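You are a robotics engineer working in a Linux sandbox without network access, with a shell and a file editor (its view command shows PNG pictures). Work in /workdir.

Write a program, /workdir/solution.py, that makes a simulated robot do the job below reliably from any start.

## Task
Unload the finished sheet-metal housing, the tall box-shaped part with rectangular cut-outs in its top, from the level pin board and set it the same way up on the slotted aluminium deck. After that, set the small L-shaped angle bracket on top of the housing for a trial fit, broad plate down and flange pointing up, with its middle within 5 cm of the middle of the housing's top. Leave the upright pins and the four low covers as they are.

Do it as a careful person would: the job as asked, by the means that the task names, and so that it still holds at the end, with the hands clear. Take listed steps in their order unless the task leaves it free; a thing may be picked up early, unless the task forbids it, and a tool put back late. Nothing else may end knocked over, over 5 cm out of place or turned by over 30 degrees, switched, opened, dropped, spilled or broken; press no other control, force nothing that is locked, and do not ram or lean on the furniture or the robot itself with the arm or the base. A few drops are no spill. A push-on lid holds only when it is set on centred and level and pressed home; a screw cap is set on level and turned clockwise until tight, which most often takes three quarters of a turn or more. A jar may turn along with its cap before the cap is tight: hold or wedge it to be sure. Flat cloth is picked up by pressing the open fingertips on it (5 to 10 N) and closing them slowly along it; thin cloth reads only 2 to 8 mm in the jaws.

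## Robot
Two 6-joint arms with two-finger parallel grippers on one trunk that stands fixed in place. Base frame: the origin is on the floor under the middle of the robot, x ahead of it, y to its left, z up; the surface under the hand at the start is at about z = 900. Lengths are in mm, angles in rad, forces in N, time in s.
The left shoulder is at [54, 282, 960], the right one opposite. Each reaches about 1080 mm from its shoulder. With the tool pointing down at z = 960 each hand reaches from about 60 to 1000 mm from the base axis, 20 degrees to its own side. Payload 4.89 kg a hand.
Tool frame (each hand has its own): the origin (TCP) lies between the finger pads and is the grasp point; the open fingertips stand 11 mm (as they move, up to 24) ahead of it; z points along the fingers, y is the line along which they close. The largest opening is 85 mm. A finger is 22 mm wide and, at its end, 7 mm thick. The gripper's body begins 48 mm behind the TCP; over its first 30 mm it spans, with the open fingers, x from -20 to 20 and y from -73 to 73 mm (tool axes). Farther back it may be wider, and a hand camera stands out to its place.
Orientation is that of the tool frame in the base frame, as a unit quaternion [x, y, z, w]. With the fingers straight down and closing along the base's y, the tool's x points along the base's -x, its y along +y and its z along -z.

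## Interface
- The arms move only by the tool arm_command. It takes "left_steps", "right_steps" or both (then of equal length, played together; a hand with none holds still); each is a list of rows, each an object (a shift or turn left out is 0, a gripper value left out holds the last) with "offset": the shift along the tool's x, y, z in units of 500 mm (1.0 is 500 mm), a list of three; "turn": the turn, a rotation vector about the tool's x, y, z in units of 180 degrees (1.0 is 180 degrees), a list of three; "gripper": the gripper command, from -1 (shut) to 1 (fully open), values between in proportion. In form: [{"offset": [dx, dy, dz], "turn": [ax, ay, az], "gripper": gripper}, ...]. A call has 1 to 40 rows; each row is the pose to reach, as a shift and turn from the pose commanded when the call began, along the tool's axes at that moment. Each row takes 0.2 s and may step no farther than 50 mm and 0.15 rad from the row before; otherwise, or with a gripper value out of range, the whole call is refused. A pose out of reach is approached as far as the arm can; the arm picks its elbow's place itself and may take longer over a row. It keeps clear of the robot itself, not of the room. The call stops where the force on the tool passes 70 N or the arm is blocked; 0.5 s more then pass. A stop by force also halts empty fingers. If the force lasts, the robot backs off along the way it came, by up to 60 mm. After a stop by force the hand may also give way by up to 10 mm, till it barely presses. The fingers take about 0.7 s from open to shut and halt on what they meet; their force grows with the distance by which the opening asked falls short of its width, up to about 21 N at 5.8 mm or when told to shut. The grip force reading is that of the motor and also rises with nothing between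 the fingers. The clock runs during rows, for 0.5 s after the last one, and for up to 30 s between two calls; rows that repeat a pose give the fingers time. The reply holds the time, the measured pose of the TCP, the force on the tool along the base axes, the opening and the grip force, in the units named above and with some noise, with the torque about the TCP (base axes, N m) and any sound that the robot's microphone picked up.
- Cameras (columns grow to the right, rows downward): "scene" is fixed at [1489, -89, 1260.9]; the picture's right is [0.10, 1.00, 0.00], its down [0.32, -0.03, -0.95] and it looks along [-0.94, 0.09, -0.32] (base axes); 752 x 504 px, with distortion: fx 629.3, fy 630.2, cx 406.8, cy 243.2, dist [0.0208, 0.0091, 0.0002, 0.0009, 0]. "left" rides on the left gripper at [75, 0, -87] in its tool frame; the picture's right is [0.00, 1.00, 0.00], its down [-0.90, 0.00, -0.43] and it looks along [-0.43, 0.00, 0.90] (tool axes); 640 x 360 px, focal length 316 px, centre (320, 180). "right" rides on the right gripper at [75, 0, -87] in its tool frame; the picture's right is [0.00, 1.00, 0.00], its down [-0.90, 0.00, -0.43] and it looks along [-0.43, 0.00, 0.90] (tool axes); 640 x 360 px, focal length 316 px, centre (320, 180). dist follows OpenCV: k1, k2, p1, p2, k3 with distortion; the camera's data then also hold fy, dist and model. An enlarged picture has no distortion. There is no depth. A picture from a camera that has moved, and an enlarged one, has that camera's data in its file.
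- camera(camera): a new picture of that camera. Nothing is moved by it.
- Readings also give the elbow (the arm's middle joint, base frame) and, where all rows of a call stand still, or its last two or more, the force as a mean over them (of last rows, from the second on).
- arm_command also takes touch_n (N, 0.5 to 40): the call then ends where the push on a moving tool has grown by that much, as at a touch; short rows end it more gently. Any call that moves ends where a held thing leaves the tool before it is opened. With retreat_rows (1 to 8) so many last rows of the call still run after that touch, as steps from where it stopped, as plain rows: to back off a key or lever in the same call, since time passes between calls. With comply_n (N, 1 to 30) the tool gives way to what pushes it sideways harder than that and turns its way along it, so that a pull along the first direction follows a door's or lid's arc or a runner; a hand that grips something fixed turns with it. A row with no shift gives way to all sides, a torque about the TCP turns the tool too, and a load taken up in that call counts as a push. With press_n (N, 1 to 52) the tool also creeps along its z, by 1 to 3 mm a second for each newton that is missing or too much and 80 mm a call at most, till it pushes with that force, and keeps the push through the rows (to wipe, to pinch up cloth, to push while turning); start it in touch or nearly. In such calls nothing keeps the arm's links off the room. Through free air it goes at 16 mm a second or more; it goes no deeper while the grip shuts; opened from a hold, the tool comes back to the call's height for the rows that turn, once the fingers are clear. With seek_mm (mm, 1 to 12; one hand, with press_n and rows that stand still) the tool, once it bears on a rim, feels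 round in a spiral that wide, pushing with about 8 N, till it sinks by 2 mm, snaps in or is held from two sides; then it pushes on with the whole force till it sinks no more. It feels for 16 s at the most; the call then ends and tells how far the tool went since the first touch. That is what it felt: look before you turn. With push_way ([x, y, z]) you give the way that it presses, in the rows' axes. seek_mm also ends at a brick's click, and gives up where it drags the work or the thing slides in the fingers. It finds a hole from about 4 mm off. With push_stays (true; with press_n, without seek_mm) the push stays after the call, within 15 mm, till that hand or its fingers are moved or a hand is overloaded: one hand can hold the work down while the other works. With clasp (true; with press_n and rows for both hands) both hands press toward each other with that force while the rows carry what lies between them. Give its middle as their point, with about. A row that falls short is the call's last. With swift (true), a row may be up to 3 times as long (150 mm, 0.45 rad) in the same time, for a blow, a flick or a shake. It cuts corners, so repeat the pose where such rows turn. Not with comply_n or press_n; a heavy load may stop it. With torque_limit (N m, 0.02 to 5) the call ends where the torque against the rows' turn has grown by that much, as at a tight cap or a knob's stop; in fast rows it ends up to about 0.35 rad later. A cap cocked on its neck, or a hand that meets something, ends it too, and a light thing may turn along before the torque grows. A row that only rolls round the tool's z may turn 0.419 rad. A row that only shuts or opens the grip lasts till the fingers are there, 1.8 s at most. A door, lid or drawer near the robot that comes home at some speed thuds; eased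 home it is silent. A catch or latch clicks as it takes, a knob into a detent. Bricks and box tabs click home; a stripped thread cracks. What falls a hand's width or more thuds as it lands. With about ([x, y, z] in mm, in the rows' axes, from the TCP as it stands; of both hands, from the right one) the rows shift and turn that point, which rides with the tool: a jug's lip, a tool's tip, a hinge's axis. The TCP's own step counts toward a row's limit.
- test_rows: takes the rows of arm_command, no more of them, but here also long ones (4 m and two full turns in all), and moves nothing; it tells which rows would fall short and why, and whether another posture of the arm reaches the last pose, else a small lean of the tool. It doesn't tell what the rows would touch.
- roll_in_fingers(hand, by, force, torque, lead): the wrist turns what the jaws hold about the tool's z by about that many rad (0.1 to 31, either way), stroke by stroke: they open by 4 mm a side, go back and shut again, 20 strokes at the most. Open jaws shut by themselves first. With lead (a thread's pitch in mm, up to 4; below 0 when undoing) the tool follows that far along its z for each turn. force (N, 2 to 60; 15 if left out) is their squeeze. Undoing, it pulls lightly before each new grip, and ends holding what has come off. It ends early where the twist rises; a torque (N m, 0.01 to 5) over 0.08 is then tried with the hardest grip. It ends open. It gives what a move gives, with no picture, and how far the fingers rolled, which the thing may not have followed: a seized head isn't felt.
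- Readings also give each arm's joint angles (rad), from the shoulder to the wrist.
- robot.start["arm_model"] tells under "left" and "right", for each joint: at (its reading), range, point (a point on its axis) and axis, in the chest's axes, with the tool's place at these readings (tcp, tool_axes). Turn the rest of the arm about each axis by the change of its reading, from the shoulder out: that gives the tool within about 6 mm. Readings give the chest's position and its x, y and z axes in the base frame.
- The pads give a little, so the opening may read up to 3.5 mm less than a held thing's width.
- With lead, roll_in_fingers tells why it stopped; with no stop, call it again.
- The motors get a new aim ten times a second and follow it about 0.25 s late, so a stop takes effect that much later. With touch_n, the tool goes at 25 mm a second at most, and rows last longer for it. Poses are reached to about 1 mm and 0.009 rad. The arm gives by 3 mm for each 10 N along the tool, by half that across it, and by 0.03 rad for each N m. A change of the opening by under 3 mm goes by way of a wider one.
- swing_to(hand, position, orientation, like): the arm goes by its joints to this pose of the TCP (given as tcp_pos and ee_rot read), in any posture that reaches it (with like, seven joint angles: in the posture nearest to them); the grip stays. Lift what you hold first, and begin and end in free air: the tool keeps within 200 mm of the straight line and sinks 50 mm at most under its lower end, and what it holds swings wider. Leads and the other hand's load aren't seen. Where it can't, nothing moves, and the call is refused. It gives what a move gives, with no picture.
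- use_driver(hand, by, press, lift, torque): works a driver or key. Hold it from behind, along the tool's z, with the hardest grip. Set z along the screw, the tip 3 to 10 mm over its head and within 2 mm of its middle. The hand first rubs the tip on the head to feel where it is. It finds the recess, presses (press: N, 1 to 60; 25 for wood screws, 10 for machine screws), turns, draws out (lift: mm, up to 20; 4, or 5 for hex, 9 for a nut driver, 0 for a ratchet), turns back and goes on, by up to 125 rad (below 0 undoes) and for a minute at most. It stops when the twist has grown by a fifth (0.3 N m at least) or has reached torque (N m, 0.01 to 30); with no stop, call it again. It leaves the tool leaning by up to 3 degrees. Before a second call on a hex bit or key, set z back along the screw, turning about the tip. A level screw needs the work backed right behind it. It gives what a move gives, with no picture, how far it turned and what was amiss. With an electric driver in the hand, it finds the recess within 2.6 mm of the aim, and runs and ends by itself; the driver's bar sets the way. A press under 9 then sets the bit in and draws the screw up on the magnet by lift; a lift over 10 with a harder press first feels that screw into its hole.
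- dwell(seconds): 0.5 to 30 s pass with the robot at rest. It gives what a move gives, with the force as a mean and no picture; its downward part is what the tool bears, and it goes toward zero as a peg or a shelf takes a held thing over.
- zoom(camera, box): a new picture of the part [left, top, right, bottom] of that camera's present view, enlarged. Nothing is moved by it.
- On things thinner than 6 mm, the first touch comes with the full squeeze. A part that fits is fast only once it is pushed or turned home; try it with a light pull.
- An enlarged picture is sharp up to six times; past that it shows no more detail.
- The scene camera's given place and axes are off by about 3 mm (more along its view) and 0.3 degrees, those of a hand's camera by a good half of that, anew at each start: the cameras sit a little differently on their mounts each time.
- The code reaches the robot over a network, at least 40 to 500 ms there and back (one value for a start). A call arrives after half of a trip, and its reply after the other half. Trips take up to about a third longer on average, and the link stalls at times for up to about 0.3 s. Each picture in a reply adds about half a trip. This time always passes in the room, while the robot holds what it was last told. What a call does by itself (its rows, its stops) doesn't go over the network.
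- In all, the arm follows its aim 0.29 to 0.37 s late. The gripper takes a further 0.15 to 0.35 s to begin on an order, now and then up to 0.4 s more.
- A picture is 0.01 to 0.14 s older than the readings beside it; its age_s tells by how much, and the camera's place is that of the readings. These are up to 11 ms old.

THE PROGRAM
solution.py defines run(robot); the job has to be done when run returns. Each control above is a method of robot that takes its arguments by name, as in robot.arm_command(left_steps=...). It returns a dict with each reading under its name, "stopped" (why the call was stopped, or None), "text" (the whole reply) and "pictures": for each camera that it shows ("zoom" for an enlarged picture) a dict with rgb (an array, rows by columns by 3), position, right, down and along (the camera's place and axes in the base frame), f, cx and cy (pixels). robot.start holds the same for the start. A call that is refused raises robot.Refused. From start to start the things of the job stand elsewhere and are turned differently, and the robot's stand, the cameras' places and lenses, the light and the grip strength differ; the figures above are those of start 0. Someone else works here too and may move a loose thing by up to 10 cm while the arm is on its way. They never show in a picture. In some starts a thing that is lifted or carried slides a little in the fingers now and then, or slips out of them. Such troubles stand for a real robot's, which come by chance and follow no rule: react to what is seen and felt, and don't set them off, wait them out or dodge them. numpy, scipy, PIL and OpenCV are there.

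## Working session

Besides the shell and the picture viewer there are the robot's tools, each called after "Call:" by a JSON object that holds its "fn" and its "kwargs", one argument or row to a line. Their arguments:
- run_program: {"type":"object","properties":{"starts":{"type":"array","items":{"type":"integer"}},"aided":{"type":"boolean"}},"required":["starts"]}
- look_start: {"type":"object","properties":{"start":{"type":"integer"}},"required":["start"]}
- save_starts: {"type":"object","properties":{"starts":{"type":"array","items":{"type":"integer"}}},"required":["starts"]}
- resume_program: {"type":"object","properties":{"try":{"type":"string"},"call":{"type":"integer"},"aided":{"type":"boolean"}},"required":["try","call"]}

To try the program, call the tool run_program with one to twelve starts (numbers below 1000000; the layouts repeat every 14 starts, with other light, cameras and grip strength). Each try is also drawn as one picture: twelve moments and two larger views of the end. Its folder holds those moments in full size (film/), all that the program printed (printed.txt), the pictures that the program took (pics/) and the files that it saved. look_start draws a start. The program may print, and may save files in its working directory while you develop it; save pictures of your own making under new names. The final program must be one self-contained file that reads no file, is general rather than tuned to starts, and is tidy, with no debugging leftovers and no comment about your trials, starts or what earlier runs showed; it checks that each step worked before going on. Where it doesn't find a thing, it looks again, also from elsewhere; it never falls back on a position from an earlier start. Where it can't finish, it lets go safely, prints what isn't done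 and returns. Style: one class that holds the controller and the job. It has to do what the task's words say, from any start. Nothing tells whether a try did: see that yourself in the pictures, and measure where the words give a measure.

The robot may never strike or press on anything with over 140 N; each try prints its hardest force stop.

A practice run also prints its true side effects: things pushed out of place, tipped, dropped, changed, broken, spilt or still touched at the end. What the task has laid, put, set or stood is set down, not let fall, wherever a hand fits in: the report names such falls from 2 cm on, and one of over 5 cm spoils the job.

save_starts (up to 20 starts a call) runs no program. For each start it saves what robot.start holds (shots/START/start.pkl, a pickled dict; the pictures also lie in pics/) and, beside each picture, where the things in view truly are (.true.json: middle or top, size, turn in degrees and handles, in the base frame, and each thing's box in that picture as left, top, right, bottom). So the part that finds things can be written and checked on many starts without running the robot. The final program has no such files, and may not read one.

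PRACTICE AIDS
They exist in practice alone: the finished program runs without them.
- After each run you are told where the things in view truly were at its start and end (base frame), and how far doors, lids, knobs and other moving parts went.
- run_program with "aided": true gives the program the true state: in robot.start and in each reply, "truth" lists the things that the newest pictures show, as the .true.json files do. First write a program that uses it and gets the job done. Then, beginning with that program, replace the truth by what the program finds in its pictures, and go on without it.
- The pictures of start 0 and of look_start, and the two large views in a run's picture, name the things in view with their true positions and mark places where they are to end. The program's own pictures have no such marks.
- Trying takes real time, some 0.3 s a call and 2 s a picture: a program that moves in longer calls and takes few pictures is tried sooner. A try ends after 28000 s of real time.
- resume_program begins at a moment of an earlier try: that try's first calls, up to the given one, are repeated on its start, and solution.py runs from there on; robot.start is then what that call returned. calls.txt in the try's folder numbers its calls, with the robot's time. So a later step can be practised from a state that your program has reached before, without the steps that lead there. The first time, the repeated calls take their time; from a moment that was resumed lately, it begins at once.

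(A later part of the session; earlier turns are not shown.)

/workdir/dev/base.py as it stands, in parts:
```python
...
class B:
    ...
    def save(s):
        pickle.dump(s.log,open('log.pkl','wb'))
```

```bash
cd /workdir && python3 -c "
from PIL import Image, ImageDraw
d='runs/020_start70007/pics/'
names=['057_right','063_right','071_right','082_right']
im=Image.new('RGB',(1280,720))
for i,n in enumerate(names):
    p=Image.open(d+n+'.png').convert('RGB'); ImageDraw.Draw(p).text((5,5),n,fill=(255,255,0)); im.paste(p,((i%2)*640,(i//2)*360))
im.save('dev/check_70007.png')
"
```

```text
(no output)
```

View /workdir/dev/check_70007.png

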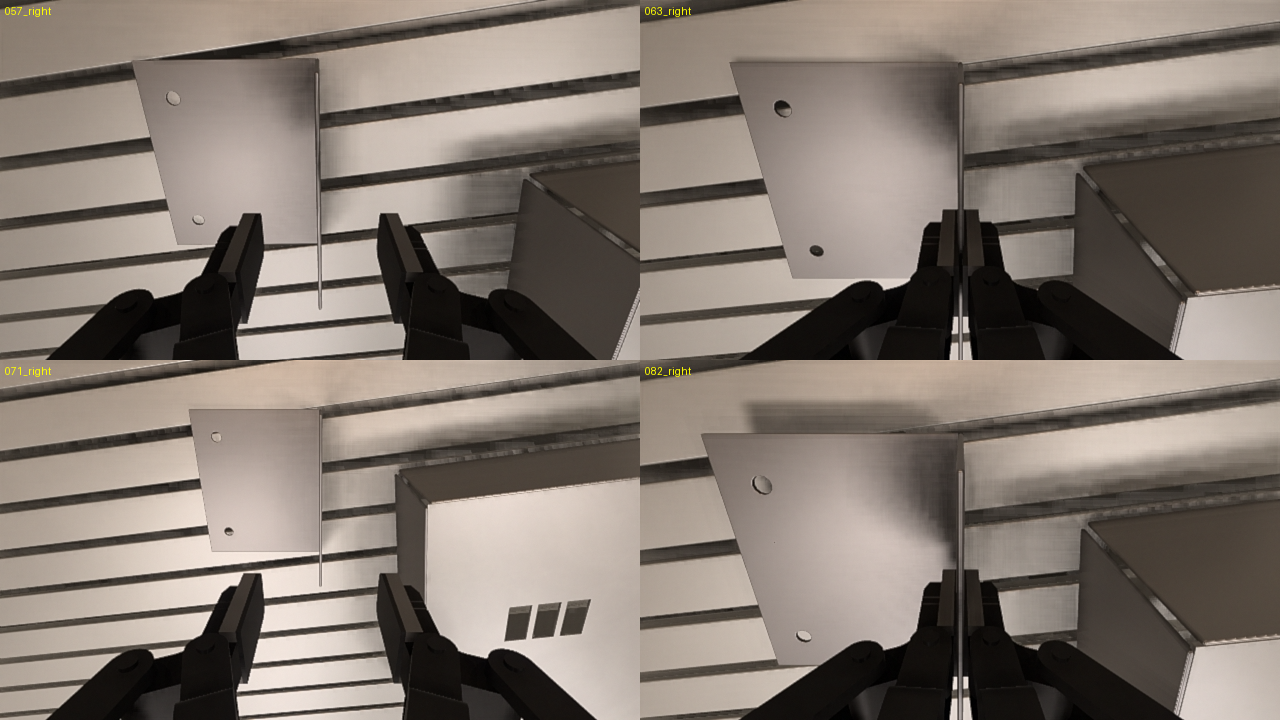

